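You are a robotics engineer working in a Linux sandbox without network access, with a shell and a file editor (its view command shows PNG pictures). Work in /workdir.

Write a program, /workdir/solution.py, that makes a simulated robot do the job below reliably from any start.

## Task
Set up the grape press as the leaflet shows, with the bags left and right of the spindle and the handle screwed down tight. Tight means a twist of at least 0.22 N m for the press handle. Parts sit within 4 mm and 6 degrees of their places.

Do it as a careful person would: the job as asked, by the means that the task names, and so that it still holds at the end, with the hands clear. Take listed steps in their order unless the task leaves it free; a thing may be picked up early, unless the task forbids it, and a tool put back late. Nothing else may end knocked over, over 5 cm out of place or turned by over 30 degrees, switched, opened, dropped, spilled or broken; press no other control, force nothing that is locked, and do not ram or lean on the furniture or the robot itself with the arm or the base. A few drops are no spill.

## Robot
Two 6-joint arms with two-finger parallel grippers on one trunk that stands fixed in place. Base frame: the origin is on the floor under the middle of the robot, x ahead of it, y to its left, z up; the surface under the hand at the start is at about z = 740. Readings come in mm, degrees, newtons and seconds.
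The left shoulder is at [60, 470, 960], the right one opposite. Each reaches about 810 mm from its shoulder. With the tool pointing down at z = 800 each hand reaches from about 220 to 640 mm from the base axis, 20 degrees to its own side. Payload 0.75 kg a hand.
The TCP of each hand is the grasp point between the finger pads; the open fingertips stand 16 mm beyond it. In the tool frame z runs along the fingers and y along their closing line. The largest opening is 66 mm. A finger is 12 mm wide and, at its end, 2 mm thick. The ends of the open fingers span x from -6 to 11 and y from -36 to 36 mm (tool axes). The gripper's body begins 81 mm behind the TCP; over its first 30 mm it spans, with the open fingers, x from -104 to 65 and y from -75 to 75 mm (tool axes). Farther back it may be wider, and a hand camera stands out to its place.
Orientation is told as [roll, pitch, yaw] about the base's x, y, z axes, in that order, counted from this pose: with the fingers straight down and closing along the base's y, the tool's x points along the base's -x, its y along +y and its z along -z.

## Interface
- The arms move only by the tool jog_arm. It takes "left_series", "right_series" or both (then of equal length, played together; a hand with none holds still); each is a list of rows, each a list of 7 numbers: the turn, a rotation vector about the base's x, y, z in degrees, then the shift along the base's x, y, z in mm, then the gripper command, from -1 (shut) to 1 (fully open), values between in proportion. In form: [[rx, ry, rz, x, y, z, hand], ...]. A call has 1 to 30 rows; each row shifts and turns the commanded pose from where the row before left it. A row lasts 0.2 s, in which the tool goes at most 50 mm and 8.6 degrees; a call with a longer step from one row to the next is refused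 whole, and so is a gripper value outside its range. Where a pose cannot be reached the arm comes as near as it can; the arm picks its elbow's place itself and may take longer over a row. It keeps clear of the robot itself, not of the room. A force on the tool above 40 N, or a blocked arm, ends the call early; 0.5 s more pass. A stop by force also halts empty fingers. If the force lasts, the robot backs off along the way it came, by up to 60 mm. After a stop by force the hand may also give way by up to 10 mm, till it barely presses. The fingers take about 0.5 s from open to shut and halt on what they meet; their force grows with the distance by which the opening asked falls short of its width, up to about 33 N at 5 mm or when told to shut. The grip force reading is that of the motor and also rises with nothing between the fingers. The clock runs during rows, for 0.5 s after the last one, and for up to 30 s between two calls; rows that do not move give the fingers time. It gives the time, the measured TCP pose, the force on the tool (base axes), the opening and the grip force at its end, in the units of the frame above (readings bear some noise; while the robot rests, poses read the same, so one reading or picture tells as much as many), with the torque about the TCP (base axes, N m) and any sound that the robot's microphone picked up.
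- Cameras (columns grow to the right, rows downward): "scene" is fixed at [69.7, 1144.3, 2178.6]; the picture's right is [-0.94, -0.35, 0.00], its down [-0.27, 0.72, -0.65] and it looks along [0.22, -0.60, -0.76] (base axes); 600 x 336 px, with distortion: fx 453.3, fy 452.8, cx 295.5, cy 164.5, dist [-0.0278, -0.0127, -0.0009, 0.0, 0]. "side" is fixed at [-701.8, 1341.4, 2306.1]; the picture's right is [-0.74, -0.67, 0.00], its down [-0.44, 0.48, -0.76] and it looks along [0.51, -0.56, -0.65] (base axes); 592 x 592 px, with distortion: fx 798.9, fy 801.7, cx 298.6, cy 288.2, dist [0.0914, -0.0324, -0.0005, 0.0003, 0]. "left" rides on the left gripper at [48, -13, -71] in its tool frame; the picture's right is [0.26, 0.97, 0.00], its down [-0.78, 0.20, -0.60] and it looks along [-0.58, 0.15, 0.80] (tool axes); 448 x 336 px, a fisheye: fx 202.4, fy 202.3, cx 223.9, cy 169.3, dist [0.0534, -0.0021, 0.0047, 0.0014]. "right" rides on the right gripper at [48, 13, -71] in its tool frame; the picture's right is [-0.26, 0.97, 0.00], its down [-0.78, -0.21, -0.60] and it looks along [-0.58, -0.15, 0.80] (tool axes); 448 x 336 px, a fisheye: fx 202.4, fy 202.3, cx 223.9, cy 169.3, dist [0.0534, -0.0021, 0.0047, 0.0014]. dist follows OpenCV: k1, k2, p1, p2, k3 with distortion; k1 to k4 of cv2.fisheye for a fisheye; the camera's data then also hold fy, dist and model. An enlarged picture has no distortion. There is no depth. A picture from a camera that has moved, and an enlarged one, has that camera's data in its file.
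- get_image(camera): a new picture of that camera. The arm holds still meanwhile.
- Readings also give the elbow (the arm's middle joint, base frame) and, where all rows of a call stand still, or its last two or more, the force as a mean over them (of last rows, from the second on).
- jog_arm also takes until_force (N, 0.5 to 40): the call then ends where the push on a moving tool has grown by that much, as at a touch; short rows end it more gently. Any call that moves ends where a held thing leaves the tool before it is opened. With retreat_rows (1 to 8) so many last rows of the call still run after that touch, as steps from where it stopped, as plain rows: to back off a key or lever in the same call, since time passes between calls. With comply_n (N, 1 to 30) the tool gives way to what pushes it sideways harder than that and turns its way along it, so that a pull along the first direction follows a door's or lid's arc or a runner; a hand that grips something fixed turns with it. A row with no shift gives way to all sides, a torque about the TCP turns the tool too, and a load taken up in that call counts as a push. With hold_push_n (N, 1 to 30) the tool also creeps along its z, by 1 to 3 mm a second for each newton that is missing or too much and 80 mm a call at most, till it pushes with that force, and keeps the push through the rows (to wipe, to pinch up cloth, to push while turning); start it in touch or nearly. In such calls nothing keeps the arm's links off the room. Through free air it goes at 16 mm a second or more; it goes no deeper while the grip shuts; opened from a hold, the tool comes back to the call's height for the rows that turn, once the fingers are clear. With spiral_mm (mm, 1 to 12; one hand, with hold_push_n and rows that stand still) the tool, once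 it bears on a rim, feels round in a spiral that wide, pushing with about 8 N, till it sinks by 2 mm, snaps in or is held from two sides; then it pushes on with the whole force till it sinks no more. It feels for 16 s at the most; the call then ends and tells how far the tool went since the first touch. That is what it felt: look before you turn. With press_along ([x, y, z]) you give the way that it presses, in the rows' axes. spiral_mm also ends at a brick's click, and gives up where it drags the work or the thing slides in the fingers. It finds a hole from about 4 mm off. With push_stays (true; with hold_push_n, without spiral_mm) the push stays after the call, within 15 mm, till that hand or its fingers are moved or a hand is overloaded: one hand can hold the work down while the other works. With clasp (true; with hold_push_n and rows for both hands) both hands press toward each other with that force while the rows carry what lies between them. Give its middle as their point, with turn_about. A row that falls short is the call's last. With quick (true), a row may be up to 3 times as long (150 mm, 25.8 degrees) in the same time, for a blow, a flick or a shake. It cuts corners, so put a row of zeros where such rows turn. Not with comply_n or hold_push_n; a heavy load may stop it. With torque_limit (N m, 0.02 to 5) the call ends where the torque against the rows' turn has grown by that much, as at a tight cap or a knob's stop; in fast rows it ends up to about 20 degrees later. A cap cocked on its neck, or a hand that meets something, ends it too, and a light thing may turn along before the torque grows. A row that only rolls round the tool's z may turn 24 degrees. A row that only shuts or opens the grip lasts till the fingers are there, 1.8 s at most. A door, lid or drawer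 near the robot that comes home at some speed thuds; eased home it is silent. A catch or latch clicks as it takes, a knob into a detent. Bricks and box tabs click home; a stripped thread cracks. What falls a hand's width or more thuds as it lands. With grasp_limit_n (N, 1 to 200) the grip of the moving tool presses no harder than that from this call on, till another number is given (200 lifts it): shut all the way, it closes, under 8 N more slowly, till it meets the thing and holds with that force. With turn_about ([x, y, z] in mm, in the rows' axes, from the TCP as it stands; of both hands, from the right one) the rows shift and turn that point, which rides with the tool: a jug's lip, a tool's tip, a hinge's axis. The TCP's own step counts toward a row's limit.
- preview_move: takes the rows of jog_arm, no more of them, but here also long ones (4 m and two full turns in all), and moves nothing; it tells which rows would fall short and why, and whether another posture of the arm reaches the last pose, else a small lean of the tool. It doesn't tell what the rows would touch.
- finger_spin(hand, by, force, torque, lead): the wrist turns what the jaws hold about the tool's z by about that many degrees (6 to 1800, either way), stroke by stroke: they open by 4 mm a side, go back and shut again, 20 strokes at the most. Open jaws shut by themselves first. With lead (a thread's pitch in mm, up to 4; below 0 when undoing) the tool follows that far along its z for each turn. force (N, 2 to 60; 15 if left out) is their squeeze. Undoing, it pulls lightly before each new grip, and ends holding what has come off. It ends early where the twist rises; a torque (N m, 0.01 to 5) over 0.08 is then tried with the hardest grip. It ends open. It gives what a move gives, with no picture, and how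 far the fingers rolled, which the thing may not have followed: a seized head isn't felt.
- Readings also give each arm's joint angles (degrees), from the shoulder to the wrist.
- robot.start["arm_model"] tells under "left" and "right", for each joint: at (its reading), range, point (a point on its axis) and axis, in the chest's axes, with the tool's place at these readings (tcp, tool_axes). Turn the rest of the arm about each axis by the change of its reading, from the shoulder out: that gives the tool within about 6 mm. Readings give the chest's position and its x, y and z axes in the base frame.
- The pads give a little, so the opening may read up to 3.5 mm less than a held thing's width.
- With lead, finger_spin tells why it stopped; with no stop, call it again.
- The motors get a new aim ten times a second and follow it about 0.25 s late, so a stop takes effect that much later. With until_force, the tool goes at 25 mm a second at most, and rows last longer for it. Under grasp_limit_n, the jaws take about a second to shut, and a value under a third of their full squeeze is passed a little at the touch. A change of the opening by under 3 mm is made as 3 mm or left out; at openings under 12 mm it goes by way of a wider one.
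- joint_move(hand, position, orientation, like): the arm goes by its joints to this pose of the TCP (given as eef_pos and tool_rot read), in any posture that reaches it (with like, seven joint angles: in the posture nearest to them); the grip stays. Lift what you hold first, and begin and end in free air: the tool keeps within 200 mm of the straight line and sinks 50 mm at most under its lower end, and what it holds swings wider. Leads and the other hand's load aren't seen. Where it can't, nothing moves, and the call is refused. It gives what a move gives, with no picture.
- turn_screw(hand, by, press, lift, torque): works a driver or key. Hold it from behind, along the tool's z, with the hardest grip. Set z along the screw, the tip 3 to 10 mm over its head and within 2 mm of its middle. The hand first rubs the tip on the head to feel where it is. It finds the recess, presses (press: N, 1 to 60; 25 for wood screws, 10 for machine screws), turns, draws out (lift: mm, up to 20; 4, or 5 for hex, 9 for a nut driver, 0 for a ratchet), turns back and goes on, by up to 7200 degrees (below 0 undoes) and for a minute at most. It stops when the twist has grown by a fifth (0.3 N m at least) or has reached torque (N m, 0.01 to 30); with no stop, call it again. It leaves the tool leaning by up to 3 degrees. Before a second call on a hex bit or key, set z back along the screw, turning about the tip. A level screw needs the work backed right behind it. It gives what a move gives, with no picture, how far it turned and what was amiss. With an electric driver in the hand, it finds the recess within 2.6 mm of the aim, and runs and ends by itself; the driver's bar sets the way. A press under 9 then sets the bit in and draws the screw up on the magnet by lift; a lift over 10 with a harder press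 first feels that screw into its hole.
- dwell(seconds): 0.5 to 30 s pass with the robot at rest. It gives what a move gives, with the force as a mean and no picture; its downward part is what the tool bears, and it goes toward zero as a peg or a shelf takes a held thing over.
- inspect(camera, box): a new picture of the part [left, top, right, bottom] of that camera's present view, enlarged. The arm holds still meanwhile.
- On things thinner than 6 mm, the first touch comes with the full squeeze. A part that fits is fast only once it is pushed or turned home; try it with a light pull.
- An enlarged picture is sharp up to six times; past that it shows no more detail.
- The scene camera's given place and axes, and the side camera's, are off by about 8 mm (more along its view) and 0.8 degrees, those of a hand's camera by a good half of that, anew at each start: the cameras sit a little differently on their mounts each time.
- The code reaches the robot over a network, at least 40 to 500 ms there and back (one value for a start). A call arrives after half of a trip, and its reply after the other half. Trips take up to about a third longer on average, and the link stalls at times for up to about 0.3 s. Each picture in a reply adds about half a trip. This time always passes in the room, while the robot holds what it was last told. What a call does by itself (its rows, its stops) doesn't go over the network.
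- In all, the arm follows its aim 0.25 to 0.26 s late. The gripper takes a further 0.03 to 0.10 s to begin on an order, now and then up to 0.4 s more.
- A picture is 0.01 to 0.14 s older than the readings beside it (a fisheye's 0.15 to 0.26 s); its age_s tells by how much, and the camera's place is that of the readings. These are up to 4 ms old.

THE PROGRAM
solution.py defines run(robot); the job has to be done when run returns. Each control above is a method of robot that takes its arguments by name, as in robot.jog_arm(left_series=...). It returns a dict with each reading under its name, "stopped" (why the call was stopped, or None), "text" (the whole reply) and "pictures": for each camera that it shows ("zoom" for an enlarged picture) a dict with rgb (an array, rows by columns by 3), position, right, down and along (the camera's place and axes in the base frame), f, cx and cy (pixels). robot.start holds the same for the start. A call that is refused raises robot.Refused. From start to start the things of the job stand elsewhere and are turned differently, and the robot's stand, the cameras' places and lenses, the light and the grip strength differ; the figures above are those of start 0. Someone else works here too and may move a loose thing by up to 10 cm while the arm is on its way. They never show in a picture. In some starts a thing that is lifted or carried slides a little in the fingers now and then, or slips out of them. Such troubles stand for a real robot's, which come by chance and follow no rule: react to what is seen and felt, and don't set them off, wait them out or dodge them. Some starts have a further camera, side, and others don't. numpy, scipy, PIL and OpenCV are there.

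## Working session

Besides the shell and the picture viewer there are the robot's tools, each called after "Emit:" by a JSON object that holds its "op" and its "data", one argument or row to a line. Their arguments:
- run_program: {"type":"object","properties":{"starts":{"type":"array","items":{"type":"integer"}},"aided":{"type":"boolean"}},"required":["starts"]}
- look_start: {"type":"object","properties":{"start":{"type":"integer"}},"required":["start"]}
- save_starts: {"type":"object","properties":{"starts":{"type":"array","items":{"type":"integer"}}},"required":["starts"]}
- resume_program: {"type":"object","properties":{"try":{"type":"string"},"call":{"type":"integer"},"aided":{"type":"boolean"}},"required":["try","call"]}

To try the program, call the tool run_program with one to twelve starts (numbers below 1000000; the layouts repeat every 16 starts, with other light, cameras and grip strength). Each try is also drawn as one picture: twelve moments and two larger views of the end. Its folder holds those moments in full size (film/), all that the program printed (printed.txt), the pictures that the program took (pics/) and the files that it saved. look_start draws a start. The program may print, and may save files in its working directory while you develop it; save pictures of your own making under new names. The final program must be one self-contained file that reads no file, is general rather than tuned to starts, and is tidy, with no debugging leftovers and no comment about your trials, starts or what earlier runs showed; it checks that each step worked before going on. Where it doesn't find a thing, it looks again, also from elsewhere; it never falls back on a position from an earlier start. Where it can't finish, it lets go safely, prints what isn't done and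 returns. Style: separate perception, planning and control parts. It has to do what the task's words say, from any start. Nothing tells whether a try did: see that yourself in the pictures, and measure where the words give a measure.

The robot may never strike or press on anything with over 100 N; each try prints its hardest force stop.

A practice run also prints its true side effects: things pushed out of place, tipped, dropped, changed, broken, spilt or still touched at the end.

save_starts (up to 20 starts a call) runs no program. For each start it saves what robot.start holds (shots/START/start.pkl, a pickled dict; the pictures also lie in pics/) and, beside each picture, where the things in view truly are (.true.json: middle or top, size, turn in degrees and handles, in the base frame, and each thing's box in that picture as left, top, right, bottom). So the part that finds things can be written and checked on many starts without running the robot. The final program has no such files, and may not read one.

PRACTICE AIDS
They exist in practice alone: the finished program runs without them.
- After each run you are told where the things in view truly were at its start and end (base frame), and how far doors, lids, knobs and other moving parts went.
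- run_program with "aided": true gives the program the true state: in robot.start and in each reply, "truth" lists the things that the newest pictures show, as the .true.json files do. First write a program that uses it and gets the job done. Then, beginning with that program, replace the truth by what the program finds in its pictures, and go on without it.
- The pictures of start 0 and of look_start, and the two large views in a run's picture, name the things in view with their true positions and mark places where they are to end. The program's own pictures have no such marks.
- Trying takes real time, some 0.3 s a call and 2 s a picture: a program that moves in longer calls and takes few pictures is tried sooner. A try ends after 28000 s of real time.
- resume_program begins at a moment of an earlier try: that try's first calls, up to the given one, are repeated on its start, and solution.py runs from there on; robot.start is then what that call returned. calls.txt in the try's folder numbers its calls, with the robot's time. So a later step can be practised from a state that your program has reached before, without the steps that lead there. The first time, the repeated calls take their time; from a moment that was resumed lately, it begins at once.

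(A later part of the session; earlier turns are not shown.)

```bash
cd /workdir; cat src/75_handling.py src/80_task.py
```

```text
def raised(arm, pose, height=0.0):
    return solve_joints(arm.hand, shift(z=height) @ pose, JOINT_LOW[2])


def reachable_height(arm, pose, low, high):
    """The greatest height over a tool pose, between two, that is well within reach."""
    heights = np.linspace(low, high, 20)
    within = arm.model.room(solve_joints(arm.hand, np.array([shift(z=height) @ pose for height in heights]))) > 1
    return heights[within].max(initial=low)


def clearing_height(points, things, margin):
    """How far the points have to rise to pass over the things with a margin."""
    return max(0.0, Relief(things).depth(points, margin) + margin)


SETTLED = [0.7, 1.2, 0.7, 1, 1, 1]  # how far a load may have moved in the hand since it was last measured


class Handler:
    """Picks parts up and sets them down."""

    def __init__(self, cell):
        self.cell = cell

    def close_up(self, arm, thing, spread):
        """Measure a standing part with the camera of the hand that is over it. Returns the correction."""
        view = arm.picture(apply(thing.pose, thing.kind.corners), border=0.2)
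        view.screens = self.cell.screens(but=[thing])
        fit = best_fit(thing.kind, thing.pose, [view], spread, widenings=(1, 2))
        log('close', thing.kind.name, fit, thing.pose)  # DEV
        if fit.share < (0.35 if thing.in_place else 0.5):
            raise Trouble(f"the {thing.kind.name} is not where it was")
        correction, thing.pose = np.linalg.norm(fit.pose[:3, 3] - thing.pose[:3, 3]), fit.pose
        return correction

    def grip(self, thing, option):
        """Shut a hand on a part where it lies. Returns the arm and the part's pose in its tool frame."""
        cell, arm, grasp = self.cell, self.cell.arms[option.hand], option.grasp
        twist, opening = inverse(thing.pose) @ option.part_pose, min(grasp.width + option.gap, MAX_OPENING)

        def tool(height):
            return shift(z=height) @ thing.pose @ twist @ grasp.pose

        arm.open_to(opening)
        hover = clearing_height(apply(tool(0), GRIPPER[arm.hand].points(opening)), cell.things, 12)
        cell.travel(arm, raised(arm, tool(hover + 15)), [raised(arm, tool(0))])
        self.close_up(arm, thing, [0.4, 0.4, 3, 4, 4, 1.5])
        arm.settle(tool(hover - 6), PAD, 2.0)
        if self.close_up(arm, thing, [0.4, 0.4, 2, 2, 2, 1]) > 2:
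            arm.settle(tool(hover - 6), PAD, 2.0)
        arm.settle(tool(6), PAD, 1.2)
        arm.settle(tool(0), PAD, 1.2, 1.5, tries=3)
        print('   at grasp', arm.miss(tool(0), PAD).round(1))  # DEV
        arm.open_to(0)
        print('   shut', arm.opening, 'for', round(grasp.width, 1), arm.miss(tool(0), PAD).round(1))  # DEV
        askew = angle_between(twist[:3, 2], UP) > 1
        if not grasp.width - 7 < arm.opening < grasp.width + (9 if askew else 4):
            arm.open_to(opening)
            raise Trouble(f"the fingers did not shut on the {thing.kind.name}")
        held = inverse(arm.pose()) @ thing.pose @ twist
        held[1, 3] = inverse(grasp.pose)[1, 3]
        return arm, held

    def take_hold(self, thing, option):
        thing.lost = True
        arm, held = self.grip(thing, option)
        self.cell.things.remove(thing)
        self.cell.vacated.append(thing)
        arm.load, arm.held_width = Thing(thing.kind, held), arm.opening
        return arm

    def pick(self, thing, option):
        self.take_hold(thing, option).rise(30)

    def slide(self, thing, option, target):
        """Move a standing part by a few millimetres without taking it up."""
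        correction = inverse(thing.pose) @ target
        arm = self.take_hold(thing, option)
        self.touch_down(arm, thing.pose @ correction, 1.0)
        self.let_go(arm, None, target, stands=True)

    def post_watcher(self, arm, poses):
        """Put the other hand's camera where it sees how the load, at the last of these poses, swivels in the fingers."""
        cell, watcher, kind = self.cell, self.cell.arms[OTHER[arm.hand]], arm.load.kind
        postures = [raised(arm, pose @ inverse(arm.load.pose)) for pose in poses]
        middle = apply(poses[-1], kind.middle)
        looks = look_postures(watcher.model, middle, [210, 280, 350], range(15, 60, 10))
        looks = np.vstack([watcher.joints(), looks[np.random.default_rng(0).permutation(len(looks))[:600]]])
        free = cell.space(watcher, postures[0]).free(looks, 30)
        for posture in postures[1:]:
            free &= cell.space(watcher, posture).apart(looks) > 30
        looks = looks[free][:60]
        own, closing = arm.model.camera(postures[-1])[:3, 3], tool_pose(arm.hand, postures[-1])[:3, 1]
        screens = cell.screens(but=cell.arms.values()) + arm_solids(arm.hand, postures[-1], arm.opening)
        points = apply(poses[-1], kind.points)
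        merits = []
        for joints in looks:
            view = watcher.blank_view(joints)
            seen = view.frames(view.project(points), 25)
            seen &= ~hidden(view.eye, points, screens + GRIPPER[watcher.hand].solids(tool_pose(watcher.hand, joints), watcher.opening), 0)
            sight = view.eye - middle
            across = np.sin(np.radians(angle_between(sight, own - middle))) * abs(unit(sight) @ closing)
            merits.append(np.sqrt(seen.mean()) * (0.15 + across) * 400 / (250 + np.linalg.norm(sight))
                          + 0.08 * np.allclose(joints, watcher.joints()))
        for joints in looks[np.argsort(merits)[:-4:-1]]:
            if np.allclose(joints, watcher.joints()) or cell.go(watcher, joints):
                return watcher
        return None

    def anchored_view(self, arm, points, but=()):
        """An enlarged picture whose camera pose is corrected by what that camera sees of the base."""
        cell = self.cell
        whole = arm.picture(apply(cell.base, BASE.corners), border=0.02)
        view = arm.picture(points, wait=False)
        whole.screens = view.screens = cell.screens(but=cell.loose(BASE))
        fit = fit_pose(BASE, cell.base, [whole, view], [0.15, 0.15, 0.15, 1.2, 1.2, 1.2], shift(*points.mean(0)))
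        log('anchor', arm.hand, fit, cell.base)  # DEV
        view.doubt = np.full(3, 1.2)
        if fit.share > 0.5 and fit.count > 25:
            view.pose, view.doubt = cell.base @ inverse(fit.pose) @ view.pose, np.hypot(1.5 * fit.doubt[3:], 0.25)
        view.screens = cell.screens(but=[*but, *(arm.load for arm in cell.arms.values())])
        return view

    def measure_load(self, arm, watcher, near, spread):
        """Find how the part lies in the hand, in pictures that also show the pose it is near."""
        kind = arm.load.kind
        points = np.vstack([apply(pose, kind.corners) for pose in (arm.load_pose(), near)])
        views = [self.anchored_view(eye, points) for eye in (arm, watcher) if eye]
        fit = best_fit(kind, arm.load_pose(), views, spread, arm.pose() @ shift(*PAD))
        log('held', kind.name, fit, arm.load_pose())  # DEV
        if fit.share < 0.4:
            fit = best_fit(kind, arm.load_pose(), views, [8, 14, 5, 6, 4, 6], arm.pose() @ shift(*PAD), (1, 1, 2))
        if fit.share < 0.4:
            raise Trouble(f"the {kind.name} is not seen in the hand")
        slide = inverse(arm.load_pose()) @ fit.pose
        arm.load.pose = inverse(arm.pose()) @ fit.pose
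        if angle_between(slide[:3, 2], UP) > 8 or np.linalg.norm(apply(slide, kind.middle) - kind.middle) > 11:
            raise Trouble(f"the {kind.name} has slid in the fingers")

    def peck(self, arm, mouth, deep):
        """Press the load lightly toward a pose at a mouth. Tells whether it sank that deep."""
        sunk = -1.0
        trail = [(arm.load_pose()[:3, 3] - mouth[:3, 3]).round(1)]  # DEV
        for push in (0, 3, 6, 6, 6):
            arm.glide(shift(z=-max(sunk + 2, 1)) @ mouth @ inverse(arm.load.pose), arm.load.pose[:3, 3], push=push)
            before, sunk = sunk, mouth[2, 3] - arm.load_pose()[2, 3]
            trail.append((arm.load_pose()[:3, 3] - mouth[:3, 3]).round(1))  # DEV
            if sunk > deep or (push == 6 and sunk < max(1.5, before + 0.4)):
                break
        print('   peck', 'IN ' if sunk > deep else 'out', *trail)  # DEV
        return sunk > deep

    def enter(self, arm, watcher, place, target, deep):
        """Peck at a mouth until the load has sunk into it. Returns the target, moved to where it went in."""
        search, mouth = MouthSearch(), shift(z=place.mouth) @ target
        for attempt in range(24):
            if attempt % 3 == 0:
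                self.measure_load(arm, watcher, shift(z=-10) @ mouth, SETTLED)
            aim = shift(*search.best_spot()) @ mouth
            arm.hold_load_at(shift(z=3.5) @ aim, 0.7, 2.0, tries=3)
            entered = self.peck(arm, aim, deep)
            landing = arm.load_pose()[:2, 3] - mouth[:2, 3]
            if entered:
                return shift(*landing) @ target
            search.missed_at(landing)
            arm.glide(shift(z=4.5) @ aim @ inverse(arm.load.pose), arm.load.pose[:3, 3])
        raise Trouble(f"the {place.kind.name} does not go in")

    def lower(self, arm, target, height, tolerance):
        """Take the load straight down to a height over a pose, in short steps."""
        start = arm.load_pose()[2, 3] - target[2, 3]
        for level in np.linspace(start, height, int(max(start - height, 0) / 22) + 2)[1:]:
            arm.hold_load_at(shift(z=level) @ target, tolerance, 4.0, tries=2)
            print('   down', round(level), (arm.load_pose()[:3, 3] - target[:3, 3]).round(1))  # DEV

    def approach(self, arm, place, target):
        """Take the load to just over a place's mouth. Returns the hand that watches."""
        cell, entry = self.cell, place.detour @ target
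        tool = entry @ inverse(arm.load.pose)
        points = np.vstack([apply(entry, place.kind.points), apply(tool, GRIPPER[arm.hand].points(arm.opening))])
        hover = max(clearing_height(points, cell.things, 10), place.mouth + 10)
        way = [target, shift(z=hover + 15) @ entry, shift(z=place.mouth + 10) @ target]
        watcher = self.post_watcher(arm, way) if place.mouth else None
        cell.travel(arm, raised(arm, tool, hover + 15), [raised(arm, tool)])
        self.measure_load(arm, watcher, shift(z=hover - 20) @ entry, [2, 4, 2, 3, 2, 3])
        arm.hold_load_at(shift(z=reachable_height(arm, entry @ inverse(arm.load.pose), place.mouth + 10, hover)) @ entry, 1.5)
        self.lower(arm, entry, place.mouth + 7, 1.5)
        return watcher

    def insert(self, arm, watcher, place, target, drop):
        """Put the load into a socket or onto the spindle, and take it down until it may be let go."""
        guided = self.enter(arm, watcher, place, target, min(4.5, place.mouth - drop - 2))
        try:
            if place.play:
                self.lower(arm, target, drop + 1, 1.0)
            else:
                self.lower(arm, guided, drop + 1, 3.0)
        except Blocked:
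            if arm.load_pose()[2, 3] - target[2, 3] > place.kind.most_drop + 1:
                raise

    def touch_down(self, arm, target, height):
        """Hold the load just over a floor; it may meet the floor a little early."""
        try:
            arm.hold_load_at(shift(z=height) @ target, 0.9, 1.6, tries=8)
        except Blocked:
            if np.linalg.norm(arm.load_pose()[:3, 3] - target[:3, 3]) > height + 5:
                raise

    def stand(self, arm, watcher, place, target, drop):
        """Take the load down to a place that does not guide it."""
        if place.mouth:
            self.measure_load(arm, watcher, shift(z=place.mouth) @ target, SETTLED)
            arm.hold_load_at(shift(z=place.mouth + 7) @ target, 1.2)
            self.lower(arm, target, drop + 7, 1.2)
            self.measure_load(arm, watcher, target, SETTLED)
        self.touch_down(arm, target, drop + 2)

    def set_down(self, arm, place, option):
        """Take the load to a place and leave it there."""
        target = option.part_pose
        watcher = self.approach(arm, place, target)
        (self.insert if place.snug else self.stand)(arm, watcher, place, target, option.drop)
        self.let_go(arm, watcher if place.snug else None, target, stands=not place.snug)

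    def let_go(self, arm, watcher, target, stands):
        print('   let go at', (arm.load_pose()[:3, 3] - target[:3, 3]).round(1))  # DEV
        thing = Thing(arm.load.kind, target)
        arm.load, thing.lost = None, True
        self.cell.things.append(thing)
        self.release(arm, thing)
        self.check(thing, filter(None, (arm, watcher)), [0.7, 0.7, 1.5, 1.5, 1.5, 1.5], stands)

    def release(self, arm, thing):
        """Open the hand and draw it up until the fingers are above the part."""
        arm.open_to(arm.opening + 2 + thing.kind.release_gap)
        height = clearing_height(apply(arm.pose(), GRIPPER[arm.hand].points(arm.opening)), [thing], 10)
        arm.glide(shift(z=height) @ arm.pose(), pace=5)

    def check(self, thing, eyes, spread, stands=False):
        """Measure, against the base, where a part has come to lie. One that stands should do so on its floor."""
        views = [self.anchored_view(eye, apply(thing.pose, thing.kind.corners), but=[thing]) for eye in eyes]
        fit = best_fit(thing.kind, thing.pose, views, spread)
        if stands:
            level = best_fit(thing.kind, thing.pose, views, [0.05, 0.05, 3, 2.5, 2.5, 0.1], widenings=(1, 1, 2))
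            fit = level if level.share > fit.share - 0.15 else fit
        log('placed', thing.kind.name, fit, thing.pose)  # DEV
        if fit.share < 0.4:
            raise Trouble(f"the {thing.kind.name} is not where it was put")
        thing.found_at(fit.pose)


def log(what, name, fit, prior):  # DEV
    print('  ', what, name, 'share %.2f n %d' % (fit.share, fit.count), 'd', (fit.pose[:3, 3] - prior[:3, 3]).round(1), rotation_vector(fit.pose @ inverse(prior)).round(1), 'err', None if getattr(fit, 'truth', None) is None else fit.truth.round(1), 'doubt', fit.doubt.round(1))  # DEV


# ======================================================================================
# The task
# ======================================================================================

SLIDE_FROM = 2.6  # a bag that stands farther than this from its place is shifted


class Assembly:
    """Sets the press up, step by step."""

    def __init__(self, cell):
        self.cell, self.handler = cell, Handler(cell)
        self.done = []  # the things in their places, in the leaflet's order
        self.failures, self.option = 0, None  # with the present part; and the hold that is being tried

    def places_left(self):
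        return leaflet_places(self.cell.base)[len(self.done):]

    def rests(self):
        """Where the present part may be put down to be taken anew: a stave in a free socket or in the rack."""
        cell, (place, *later) = self.cell, self.places_left()
        if place.kind is not STAVE:
            return table_rests(place.kind, cell.base, cell.things)
        rests = [rest for rest in later if rest.kind is STAVE]
        rests += [Place(STAVE, upright(stave.pose, TABLE_Z + RACK_FLOOR), RACK_TOP - RACK_FLOOR) for stave in cell.vacated
                  if stave.kind is STAVE and abs(stave.pose[2, 3] - TABLE_Z - RACK_FLOOR) < 3]
        return [rest for rest in rests if all(rest.miss(stave.pose)[0] > 15 for stave in cell.loose(STAVE))]

    def find_lost(self, place):
        """Look for parts that have gone astray: where they were last, where they were taken up, and in the place."""
        cell = self.cell
        for thing in cell.loose(place.kind):
            if thing.lost:
                taken_at = [before.pose for before in cell.vacated[-1:] if before.kind is thing.kind]
                near = [pose for pose in [*taken_at, *place.poses] if np.hypot(*(pose - thing.pose)[:2, 3]) < 40]
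                arm = cell.find_again(thing, [thing.pose, *near])
                if arm and place.miss(thing.pose)[0] < 12:
                    self.handler.check(thing, [arm], [0.7, 0.7, 2, 2, 2, 1.5])

    def carry(self, place):
        """Bring a part to the place, or to a rest on the way there."""
        cell = self.cell
        carry = plan_carry(cell.models, cell.things, cell.loose(place.kind), place, self.rests)
        if carry is None:
            raise GiveUp(f"no hand can bring the {place.kind.name} to its place")
        print(place.kind.name, 'call', cell.arms['left'].robot.n, carry.pick.hand, 'tilt', round(angle_between(carry.pick.grasp.pose[:3, 2], -UP)), 'w', round(carry.pick.grasp.width), 'drop', round(carry.drop_off.drop), 'cost %.1f' % carry.cost, carry.place is place)  # DEV
        self.option = carry.pick
        self.handler.pick(carry.thing, carry.pick)
        self.option = carry.drop_off
        self.handler.set_down(cell.arms[carry.pick.hand], carry.place, carry.drop_off)

    def carry_on(self, arm, place):
        """Set down what a hand still holds after trouble: in the place, or on a rest to take it anew."""
        cell = self.cell
        plan = self.failures % 4 < 3 and plan_drop_off(arm, cell.things, [place])
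        plan = plan or plan_drop_off(arm, cell.things, self.rests()) or plan_drop_off(arm, cell.things, [place])
        if not plan:
            raise GiveUp(f"there is nowhere to put the {place.kind.name}")
        self.option = plan[1]
        self.handler.set_down(arm, *plan)

    def slide(self, bag, place):
        """Shift a bag that stands near its place. Tells whether a hand could get at it."""
        situation = Situation(self.cell.models, BAG, self.cell.others(bag))
        options = [option for gap in (11, 14, 18) for option in situation.picks(bag.pose, gap=gap) if option]
        self.option = cheapest(option for option in options if apply(option.grasp.pose, PAD)[2] < BAG.height - 7)
        if self.option:
            print('slide call', self.cell.arms['left'].robot.n, self.option.hand, 'tilt', round(angle_between(self.option.grasp.pose[:3, 2], -UP)), 'pad', apply(self.option.grasp.pose, PAD).round(), 'gap', self.option.gap, 'cost %.1f' % self.option.cost)  # DEV
            self.handler.slide(bag, self.option, place.pose)
        return bool(self.option)

    def install(self):
        """Work on the next place until a part is seen to sit in it."""
        cell = self.cell
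        if self.failures % 4 == 2:
            cell.check_base()
        place, slides = self.places_left()[0], 0
        for arm in cell.arms.values():
            if arm.load:
                self.carry_on(arm, place)
        for _ in range(8):
            self.find_lost(place)
            thing = min(cell.loose(place.kind), key=lambda thing: place.miss(thing.pose)[0])
            distance, angle = place.miss(thing.pose)
            if distance < 12: print('   miss', round(distance, 1), round(angle, 1))  # DEV
            if place.kind is BAG and slides < 3 and distance < 12 and angle < 15 and (distance > SLIDE_FROM or angle > 3.5):
                slides += 1
                if self.slide(thing, place):
                    continue
            if distance < 3.3 and angle < 4.5:
                print(f"The {place.kind.name} sits {distance:.1f} mm and {angle:.1f} degrees from its place.")
                thing.in_place = True
                return thing
            self.carry(place)
        raise Trouble(f"the {place.kind.name} does not sit well")

    def try_to_install(self):
        """Count the failures, and from the second on shun the postures at which they happened."""
        try:
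            return self.install()
        except Trouble:
            self.failures += 1
            if self.failures > 1 and self.option:
                self.cell.models[self.option.hand].awkward.append(solve_joints(self.option.hand, self.option.tool()))
            raise

    def screw_down(self):
        seat = leaflet_places(self.cell.base)[-2].pose[2, 3] + WASHER.height
        twist = Winder(self.handler, self.done[-1], seat).tighten()
        print(f"The handle is tight: it took a twist of {twist:.2f} N m.")

    def build(self):
        while self.places_left():
            print('==', len(self.done))  # DEV
            self.done.append(self.cell.persist(self.try_to_install, attempts=12))
            self.failures, self.option = 0, None
            for model in self.cell.models.values():
                model.awkward.clear()
            CHECKPOINT(f'done{len(self.done) - 1}', self)  # DEV
        self.cell.persist(self.screw_down, attempts=6)

    def withdraw(self):
        """Put down whatever a hand still holds, and take both arms out of the way."""
        cell = self.cell
        for arm in sorted(cell.arms.values(), key=lambda arm: not arm.load):
            plan = arm.load and plan_drop_off(arm, cell.things, table_rests(arm.load.kind, cell.base, cell.things))
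            if plan:
                self.handler.set_down(arm, *plan)
            cell.park(arm)


def run(robot):
    cell = Workcell(robot)
    assembly = Assembly(cell)
    try:
        for step in (cell.wake, cell.calibrate_arms, cell.survey):
            cell.persist(step)
        CHECKPOINT('survey', assembly)  # DEV
        assembly.build()
        print("The press is set up.")
    except (GiveUp, robot.Refused) as reason:
        left = [place.kind.name for place in leaflet_places(np.eye(4))[len(assembly.done):]]
        print(f"Not done: {reason}. Still to do: {', '.join(left + ['tightening the handle'])}.")
        cell.recover()
    try:
        cell.persist(assembly.withdraw, attempts=5)
    except (GiveUp, robot.Refused) as reason:
        print(f"The arms are not put away: {reason}.")
```

```bash
cd /workdir; cat dev/exp.py dev/harness.py; sed -n 560,700p runs/037_start89/log.txt | cut -c1-220
```

```text
from lib import *
import lib, harness as H, traceback, time, os, re, sys, contextlib
def start_number(): return int(re.search(r'start(\d+)',os.getcwd()).group(1))
def truth(robot,word):
    print('   TRUTH',[(t['name'],t['centre'],t['yaw'],t.get('tilt')) for t in robot.truth or [] if word in t['name']])
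@contextlib.contextmanager
def session(robot,tail=2):
    """logs go to log.txt; only the last lines are printed"""
    out=sys.stdout; sys.stdout=open('log.txt','w',buffering=1)
    try: yield H.Proxy(robot)
    except Exception: traceback.print_exc(file=sys.stdout)
    finally:
        H.dump(); sys.stdout.close(); sys.stdout=out
        print(''.join(l[:160].rstrip()+'\n' for l in open('log.txt').readlines()[::-1][:tail][::-1]))
def begin(robot):
    c=Workcell(robot); c.wake(); c.calibrate_arms(); print('base',c.base[:3,3].round(1)); c.survey(); H.save('survey',robot,c); return c
def parts(robot,c,indices):
    a=Assembly(c); places=leaflet_places(c.base)
    for i in indices:
        print('==',i)
        a.install(places[i],lambda:a.rests(places[i].kind,places[i+1:]))
        H.save(f'done{i}',robot,c)
    return a
def checkpoints(robot):
    lib.CHECKPOINT=lambda name,a: H.save(name,robot,a)
def full(robot):
    with session(robot) as robot:
        checkpoints(robot); lib.run(robot)
def resume(robot,path,fix=None):
    with session(robot) as robot:
        checkpoints(robot); a=H.load(path,robot)
        if isinstance(a,Workcell):
            c=a; a=Assembly(c); a.done=[t for t in c.things if t.in_place]
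        a.failures,a.option=0,None
        if not hasattr(a.cell,'vacated'): a.cell.vacated=[]
        for arm in a.cell.arms.values():
            arm.model.awkward=[]; arm.synchronised=getattr(arm,'synchronised',True)
        if fix: fix(a)
        try: a.build(); print('The press is set up.')
        except (Trouble,GiveUp) as e: print('Not done',e)
        a.cell.persist(a.withdraw)
"""dev only: logging robot proxy + checkpoints"""
import pickle, os, time, numpy as np
T={}; T0=time.time()
import lib
np.set_printoptions(suppress=True,linewidth=200)
class Proxy:
    def __init__(s,robot,n=0): s._r=robot; s.n=n; s.Refused=robot.Refused; s.start=robot.start; s.truth=robot.start.get('truth'); s.time=0
    def __getattr__(s,name):
        f=getattr(s._r,name)
        def call(**k):
            s.n+=1; t=time.time(); r=f(**k); T.setdefault(name,[]).append(time.time()-t)
            if r.get('truth'): s.truth=r['truth']
            s.time=r.get('time_s',s.time)
            snd=[(k,v) for k,v in r.items() if 'sound' in k and v]
            if snd: print('   SOUND',s.n,snd)
            if r.get('stopped'): print('   STOPPED',s.n,r['stopped'])
            return r
        return call
class P(pickle.Pickler):
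    def persistent_id(s,o):
        if isinstance(o,Proxy): return 'robot'
        if isinstance(o,lib.Kind): return [k for k,v in vars(lib).items() if v is o][0]
class U(pickle.Unpickler):
    def persistent_load(s,i): return s.robot if i=='robot' else getattr(lib,i)
def save(name,robot,obj):
    with open(name+'.ck','wb') as f: P(f).dump((robot.n,obj))
    print('checkpoint',name,'call',robot.n,'time',robot.time)
def load(path,robot=None):
    with open(path if path.startswith('/') else f'/workdir/runs/{path}.ck','rb') as f:
        u=U(f); u.robot=robot; n,obj=u.load()
    if robot is not None: robot.n=n
    return obj
VIEWS=[]; ROBOT=[]; FITS=[]
_pic=lib.Arm.picture
def flush(keep):
    while len(VIEWS)>keep:
        d=VIEWS.pop(0); v=lib.View({k:x for k,x in d['view'].picture.items()},d['view'].pose,d['view'].screens); v.doubt=d['view'].doubt
        v.rgb=v.picture['rgb']=None; v.screens=[(s.corners.astype(np.float32),p) for s,p in v.screens]; d['view']=v
        with open('views.pk','ab') as f: P(f).dump(d)
def picture(s,*a,**k):
    v=_pic(s,*a,**k); v.n=s.robot.n; ROBOT[:]=[s.robot]; VIEWS.append(dict(n=s.robot.n,hand=s.hand,readings=s.readings.copy(),opening=s.opening,view=v)); flush(6); return v
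lib.Arm.picture=picture
_bf=lib.best_fit
def best_fit(kind,pose,views,spread,frame=None,**k):
    import inspect
    f=_bf(kind,pose,views,spread,frame,**k)
    if ROBOT:
        word={'spacer':'block'}.get(kind.name,kind.name); m=lib.apply(f.pose,kind.middle)
        t=min([t for t in ROBOT[0].truth or [] if word in t['name']],key=lambda t:np.linalg.norm(m-t['centre']),default=None)
        f.truth=t and np.r_[m-t['centre'],t['tilt']]
        FITS.append(dict(by=inspect.stack()[2].function,n=ROBOT[0].n,kind=kind,pose=pose,spread=spread,frame=frame,views=[getattr(v,'n',None) for v in views],fit=f.pose,share=f.share,truth=t))
    return f
def _wrap(kind,pose,views,spread,frame=None,widenings=(1,2,4)): return best_fit(kind,pose,views,spread,frame,widenings=widenings)
lib.best_fit=_wrap
def views(run,only=None):
    import glob,cv2
    out=[]; files=iter(sorted((p for p in glob.glob(f'/workdir/runs/{run}/pics/*.png') if '/000_' not in p),key=lambda p:int(os.path.basename(p).split('_')[0])))
    with open(f'/workdir/runs/{run}/views.pk','rb') as f:
        while f.peek(1):
            u=U(f); u.robot=None; d=u.load(); v=d['view']; name=next(files)
            if only is not None and d['n'] not in only: continue
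            v.rgb=v.picture['rgb']=cv2.imread(name)[:,:,::-1].copy()
            v.screens=[(lib.Solid(c),p) for c,p in v.screens]; out.append(d)
    return out
lib.Arm.interrupted=False; lib.Thing.lost=False
def dump():
    import resource
    pickle.dump(lib.LOG,open('glides.pk','wb')); flush(0); P(open('fits.pk','wb')).dump(FITS)
    print('wall',round(time.time()-T0),'cpu',round(time.process_time()),'MB',resource.getrusage(0).ru_maxrss//1024,{k:(len(v),round(sum(v))) for k,v in T.items()})
    turned 8 got 7.4 [-0.16, 0.25, 0.06] [1.6, 0.6, 8.1] [ 0.1  0.  -0.3]
    turned 16 got 16.0 [0.26, -0.07, 0.03] [-8.9, -8.0, 0.8] [-0.1 -0.  -0.2]
    turned 24 got 23.8 [0.27, -0.01, 0.06] [-9.2, -7.5, 0.9] [-0.2  0.2 -0.3]
    turned 32 got 31.5 [0.29, -0.1, 0.04] [-8.5, -7.9, 0.6] [-0.1  0.2 -0.4]
    turned 40 got 39.7 [0.33, -0.06, 0.03] [-10.1, -8.8, -1.2] [-0.2  0.3 -0.5]
    turned 48 got 47.9 [0.36, -0.1, 0.1] [-10.8, -9.6, -0.5] [-0.1  0.4 -0.5]
    turned 56 got 55.8 [0.36, -0.1, 0.09] [-10.7, -9.6, 0.2] [-0.1  0.1 -0.5]
    turned 64 got 63.9 [0.35, -0.13, 0.09] [-12.0, -9.9, -0.2] [-0.1  0.2 -0.5]
    turned 70 got 69.3 [0.18, -0.06, 0.09] [-10.1, -10.0, 0.3] [-0.1  0.4 -0.4]
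twist right 20 70 call 1354
   close handle share 0.65 n 233 d [-0.2  1.1 -0.5] [0.3 0.  3.2] err [-2.7 -2.1 -2.   0. ] doubt [0.4 0.2 0.1 0.1 0.1 0.2]
   close handle share 0.63 n 218 d [ 0.1 -0.4 -0.1] [ 0.  -0.1  0.1] err [-2.6 -2.5 -2.2  0. ] doubt [0.4 0.2 0.1 0.1 0.1 0.2]
   at grasp [-0.1 -0.3  0.9]
   shut 33.3 for 34 [ 0.1 -0.2  0.7]
    turned 8 got 7.9 [0.02, 0.39, 0.07] [13.5, 7.6, 3.7] [ 0.1 -0.  -0.1]
    turned 16 got 15.5 [-0.03, 0.21, 0.11] [12.1, 6.0, 3.1] [ 0.2  0.1 -0.1]
    turned 24 got 23.9 [0.0, 0.27, 0.08] [11.9, 6.9, 3.5] [ 0.1 -0.  -0.2]
    turned 32 got 31.5 [-0.08, 0.26, 0.06] [11.7, 6.8, 2.4] [ 0.1 -0.1 -0.2]
    turned 40 got 39.8 [0.14, 0.17, 0.07] [11.0, 6.6, -0.5] [-0.1 -0.3 -0.1]
    turned 48 got 47.9 [0.15, 0.13, 0.07] [7.8, 5.2, -0.1] [-0.  -0.3 -0. ]
    turned 56 got 55.6 [-0.09, 0.21, 0.04] [12.4, 7.5, 2.9] [ 0.3 -0.4 -0.1]
    turned 64 got 63.6 [-0.09, 0.24, 0.04] [11.8, 7.9, 1.2] [ 0.2 -0.5 -0.2]
    turned 70 got 70.0 [0.35, 0.01, 0.01] [8.0, 4.5, -0.2] [ 0.2 -0.5 -0.2]
twist right 20 70 call 1379
   close handle share 0.72 n 259 d [ 0.4 -0.2  0.8] [ 0.1 -0.2 -1. ] err [-2.3 -2.7 -2.   0. ] doubt [0.4 0.2 0.1 0.1 0.1 0.2]
   close handle share 0.79 n 276 d [-0.2  0.1 -0.3] [-0.1 -0.  -0. ] err [-2.4 -2.6 -2.3  0. ] doubt [0.4 0.2 0.1 0.1 0.1 0.2]
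   at grasp [-0.1  0.2  0.9]
   shut 32.2 for 34 [ 0.2 -0.2  0.7]
    turned 8 got 7.9 [0.27, -0.05, 0.02] [-4.1, -2.4, 6.6] [ 0.2  0.  -0.2]
    turned 16 got 15.7 [0.31, -0.14, 0.05] [-6.4, -5.0, 2.2] [ 0.2  0.1 -0.1]
    turned 24 got 23.4 [0.02, 0.35, 0.09] [-2.7, -1.9, 2.6] [ 0.3  0.1 -0. ]
    turned 32 got 30.3 [0.43, -0.05, 0.38] [-8.2, -7.6, 0.7] [ 0.3 -0.1 -0.3]
    turned 36 got 33.9 [0.13, 0.07, 0.4] [-5.1, -5.8, -0.2] [ 0.4 -0.1 -0.2]
    turned 40 got 37.6 [0.07, -0.03, 0.38] [-6.2, -6.3, 2.1] [ 0.5 -0.  -0.1]
    turned 44 got 41.8 [0.18, -0.01, 0.38] [-9.3, -8.2, -0.5] [ 0.3 -0.2 -0.2]
    turned 48 got 46.5 [0.25, -0.06, 0.35] [-9.0, -8.0, 0.1] [ 0.4 -0.2 -0.4]
    turned 52 got 50.5 [0.27, -0.07, 0.3] [-8.5, -8.9, 0.0] [ 0.3 -0.3 -0.7]
    turned 56 got 54.8 [0.27, -0.07, 0.24] [-8.8, -9.7, -0.2] [-0.2 -0.3 -0.8]
    turned 60 got 59.2 [0.24, -0.04, 0.15] [-9.0, -8.2, 0.4] [ 0.4 -0.4 -0.8]
    turned 68 got 67.7 [0.2, -0.07, 0.05] [-10.0, -9.7, -0.6] [ 0.3 -0.3 -1. ]
    turned 70 got 69.8 [0.23, -0.11, 0.1] [-9.7, -10.5, -0.2] [ 0.1 -0.1 -1.1]
twist right 20 70 call 1406
   close handle share 0.49 n 147 d [0.  0.3 0.4] [ 0.1 -0.1  4.2] err [-2.4 -2.4 -1.4  0. ] doubt [0.4 0.4 0.4 0.3 0.4 0.5]
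      far 0 [1.2 2.1 5.8] [-0.2  -0.    1.2   0.18 -0.36 -0.5 ] [-1. -1.  1.  1. -1. -1.] [-0.04 -0.02  0.53  0.02 -0.44 -0.12] [15.9, 9.8, 3.3]
   close handle share 0.55 n 148 d [ 0.1 -0.4 -0.3] [ 0.  -0.  -1.9] err [-2.4 -2.7 -1.8  0. ] doubt [0.4 0.4 0.5 0.2 0.3 0.3]
      far 2 [-0.6  2.   5. ] [-0.02  0.    0.13 -0.56 -0.    0.26] [-1. -1.  1.  1. -1.  1.] [-0.63 -0.02  1.85  0.33 -0.81 -0.32] [14.0, 7.9, 10.5]
      far 3 [-0.7  2.2  5.2] [-0.11  0.   -0.05 -0.37  0.19  0.21] [-1. -1.  1. -1. -1.  1.] [-0.64 -0.02  1.94 -0.07 -0.81 -0.14] [10.0, 6.9, 12.2]
      far 0 [-0.4  2.3 11.2] [-0.1   1.17 -0.08 -0.35  0.26 -0.1 ] [-1.  1.  1. -1. -1.  1.] [-0.71 -0.02  1.91 -0.32 -0.68  0.  ] [6.8, 4.0, 20.6]
Trouble: the right hand is held up by something.
   regain left 0 astray 3.9
   regain right 30 astray 3.7
twist right 20 70 call 1426
   sync right [ 0.1 -0.1 -0.1  0.9  0.3  0.4]
   close handle share 0.51 n 146 d [-0.1  0.6 -0.1] [ 0.1 -0.1  3.2] err [-2.4 -2.2 -1.9  0. ] doubt [0.4 0.4 0.4 0.3 0.3 0.5]
   close handle share 0.55 n 148 d [ 0.3 -0.4  0.2] [-0.  -0.1  0.3] err [-2.2 -2.6 -1.7  0. ] doubt [0.4 0.4 0.5 0.2 0.3 0.3]
      far 0 [-0.5  0.8  9.7] [ 0.07  0.    0.62 -0.47 -0.64  0.41] [-1.  1.  1. -1. -1.  1.] [-0.27  0.41  0.21 -0.41  0.41  0.1 ] [6.1, 3.6, 20.5]
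Trouble: the right hand is held up by something.
   regain left 0 astray 3.9
   regain right 30 astray 1.5
twist right 20 50 call 1448
   sync right [ 0.  -0.  -0.   0.1 -0.   0.1]
   close handle share 0.51 n 179 d [-0.1 -0.3  0.5] [ 0.1 -0.1  5.1] err [-2.2 -2.9 -1.3  0. ] doubt [0.3 0.3 0.2 0.2 0.2 0.3]
   close handle share 0.58 n 177 d [ 0.2 -0.2 -0.6] [-0.2 -0.1  1.2] err [-2.  -3.1 -1.9  0. ] doubt [0.3 0.3 0.2 0.3 0.2 0.4]
   at grasp [ 1.  -0.7  0.3]
   shut 33.6 for 34 [0.3 0.3 0.1]
    turned 8 got 8.0 [0.12, -0.07, 0.06] [-6.0, -4.9, -0.3] [-0.7 -0.1 -0.1]
    turned 16 got 16.4 [0.27, -0.08, 0.03] [-8.7, -8.2, -0.7] [-1.1 -0.2 -0.2]
    turned 24 got 22.0 [0.07, 0.01, 0.37] [-3.9, -4.3, 0.4] [-0.3 -0.3 -0.6]
    turned 28 got 26.3 [0.22, -0.03, 0.35] [-9.4, -8.6, -2.4] [-0.8 -0.3 -0.6]
    turned 32 got 30.9 [0.09, 0.1, 0.24] [-4.9, -5.4, 0.6] [ 0.1  0.  -0.5]
    turned 36 got 34.8 [0.28, -0.06, 0.29] [-7.9, -6.4, -0.3] [-0.  -0.  -0.5]
    turned 40 got 39.3 [0.25, -0.08, 0.19] [-9.1, -9.4, -1.3] [-0.1 -0.  -0.5]
    turned 44 got 43.9 [0.25, -0.09, 0.12] [-7.5, -8.2, -2.9] [-0.1 -0.1 -0.5]
    turned 50 got 50.5 [0.19, -0.05, -0.01] [-10.9, -9.7, -1.6] [-0.9 -0.  -0.5]
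twist right 20 70 call 1474
   close handle share 0.49 n 171 d [-0.5  0.6  0.4] [ 0.1  0.  -2.7] err [-2.5 -2.5 -1.9  0. ] doubt [0.3 0.3 0.3 0.5 0.2 0.6]
   close handle share 0.45 n 152 d [ 0.4 -0.4  0.2] [ 0.1 -0.1 -2.7] err [-2.2 -2.9 -1.7  0. ] doubt [0.3 0.3 0.4 0.6 0.2 0.4]
      far 0 [ 0.9 -0.6  6.7] [ 0.14  0.66  0.06 -0.1   0.02 -0.15] [ 1. -1.  1.  1. -1.  1.] [ 0.02 -0.06  0.2   0.11  0.02  0.14] [13.1, 5.4, 5.0]
      far 1 [ 1.2 -0.5  6.5] [ 0.17  0.    0.26 -0.18 -0.11 -0.22] [ 1. -1.  1.  1. -1. -1.] [0.12 0.4  0.24 0.04 0.04 0.03] [10.9, 5.1, 9.8]
      far 2 [ 1.4 -0.8  6.5] [ 0.17  0.7  -0.07 -0.08  0.23  0.26] [ 1.  1. -1. -1.  1. -1.] [ 0.24  0.4   0.42 -0.09 -0.04 -0.12] [-11.4, -7.7, 5.4]
      far 3 [ 2.1 -0.5  6.3] [ 0.19  0.    0.53 -0.11 -0.18  0.16] [ 1.  1.  1. -1. -1. -1.] [ 0.35  0.89  0.38 -0.15  0.12  0.05] [-3.7, -5.4, 15.9]
      far 4 [ 1.9 -0.5  6.4] [ 0.14  0.67 -0.02 -0.02  0.35  0.22] [ 1.  1. -1. -1.  1.  1.] [ 0.49  0.89  0.75 -0.22 -0.    0.16] [-9.0, -6.3, 11.8]
      far 5 [ 2.3 -0.3  6.3] [ 0.14  0.    1.05  0.03 -0.62 -0.02] [ 1.  1.  1. -1. -1.  1.] [ 0.59  1.35  0.74 -0.24  0.25  0.32] [3.6, -1.0, 23.3]
Trouble: the right hand is held up by something.
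   regain left 0 astray 3.9
   regain right 30 astray 1.3
twist right 20 70 call 1494
   sync right [-0.  -0.   0.   0.1  0.   0.1]
   close handle share 0.48 n 168 d [-0.2  0.1  0.3] [-0.1  0.   0.5] err [-2.3 -2.8 -1.4  0. ] doubt [0.3 0.3 0.4 0.6 0.2 0.6]
   close handle share 0.49 n 167 d [-0.1 -0.4  0.1] [-0.3 -0.   1.1] err [-2.4 -3.1 -1.3  0. ] doubt [0.4 0.4 0.4 0.6 0.2 0.5]
      far 0 [0.7 0.6 6.6] [-0.04  0.    0.71  0.08 -0.46 -0.35] [-1.  1.  1. -1. -1. -1.] [ 0.01  0.   -0.02  0.01  0.16  0.11] [6.6, 3.0, 9.9]
      far 1 [0.7 0.5 6.4] [-0.02  0.    0.04  0.02  0.19  0.09] [-1.  1.  1. -1. -1. -1.] [-0.02  0.    0.48  0.07 -0.16 -0.14] [1.9, 0.9, 10.5]
      far 2 [0.3 0.3 6.6] [ 0.03  0.68 -0.01 -0.12  0.09  0.35] [-1.  1. -1. -1.  1. -1.] [-0.03  0.    0.51  0.08 -0.03 -0.07] [-11.8, -5.2, 4.0]
      far 3 [1.1 0.4 6.3] [ 0.12  0.    0.88 -0.26 -0.63  0.29] [-1.  1.  1. -1. -1. -1.] [-0.01  0.48  0.51 -0.01  0.03  0.17] [1.8, 0.7, 17.8]
Trouble: the right hand is held up by something.
   regain left 0 astray 3.9
   regain right 30 astray 2.7
twist right 20 70 call 1515
   sync right [ 0.  -0.  -0.   0.2 -0.   0.1]
   close handle share 0.49 n 149 d [ 0.1  0.3 -0. ] [-0.3  0.1  4. ] err [-2.3 -2.7 -1.3  0. ] doubt [0.3 0.3 0.4 0.6 0.2 0.6]
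   close handle share 0.38 n 92 d [ 0.4 -0.6  0.1] [ 0.  -0.1 -1.2] err [-2.  -3.3 -1.3  0. ] doubt [0.3 0.3 0.5 0.7 0.3 0.5]
      far 0 [0.6 0.5 7.4] [ 0.12  0.    0.43 -0.36 -0.27  0.18] [ 1.  1.  1.  1. -1.  1.] [ 0.07 -0.05  0.29  0.27  0.05 -0.18] [4.3, 0.6, 13.2]
      far 1 [0.8 0.6 7.2] [ 0.15  0.    0.65 -0.45 -0.41  0.12] [ 1.  1.  1. -1. -1.  1.] [ 0.15 -0.05  0.58  0.03 -0.13 -0.06] [3.7, 1.1, 16.7]
Trouble: the right hand is held up by something.
   regain left 0 astray 3.9
   regain right 30 astray 1.7
twist right 20 70 call 1533
   sync right [ 0.  -0.  -0.   0.1 -0.   0.1]
   close handle share 0.37 n 95 d [-0.5 -0.7  0.1] [-0.1  0.1  2. ] err [-2.4 -3.9 -1.4  0. ] doubt [0.3 0.2 0.3 0.5 0.2 0.6]
Traceback (most recent call last):
  File "/workdir/dev/exp.py", line 10, in session
    try: yield H.Proxy(robot)
         ^^^^^^^^^^^^^^^^^^^^
  File "/workdir/dev/exp.py", line 28, in full
    checkpoints(robot); lib.run(robot)
                        ~~~~~~~^^^^^^^
  File "/workdir/dev/lib.py", line 2226, in run
    assembly.build()
    ~~~~~~~~~~~~~~^^
  File "/workdir/dev/lib.py", line 2207, in build
    self.cell.persist(self.screw_down, attempts=6)
    ~~~~~~~~~~~~~~~~~^^^^^^^^^^^^^^^^^^^^^^^^^^^^^
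  File "/workdir/dev/lib.py", line 1579, in persist
    return step()
  File "/workdir/dev/lib.py", line 2196, in screw_down
    twist = Winder(self.handler, self.done[-1], seat).tighten()
  File "/workdir/dev/lib.py", line 2082, in tighten
    twist = self.twist()
  File "/workdir/dev/lib.py", line 2064, in twist
    arm, held = self.handler.grip(self.handle, option)
                ~~~~~~~~~~~~~~~~~^^^^^^^^^^^^^^^^^^^^^
  File "/workdir/dev/lib.py", line 1797, in grip
    if self.close_up(arm, thing, [0.4, 0.4, 2, 2, 2, 1]) > 2:
       ~~~~~~~~~~~~~^^^^^^^^^^^^^^^^^^^^^^^^^^^^^^^^^^^^
  File "/workdir/dev/lib.py", line 1777, in close_up
    fit = best_fit(thing.kind, thing.pose, [view], spread, widenings=(1, 2))
  File "/workdir/dev/harness.py", line 53, in _wrap
    def _wrap(kind,pose,views,spread,frame=None,widenings=(1,2,4)): return best_fit(kind,pose,views,spread,frame,widenings=widenings)
                                                                           ~~~~~~~~^^^^^^^^^^^^^^^^^^^^^^^^^^^^^^^^^^^^^^^^^^^^^^^^^^
  File "/workdir/dev/harness.py", line 46, in best_fit
    f=_bf(kind,pose,views,spread,frame,**k)
```

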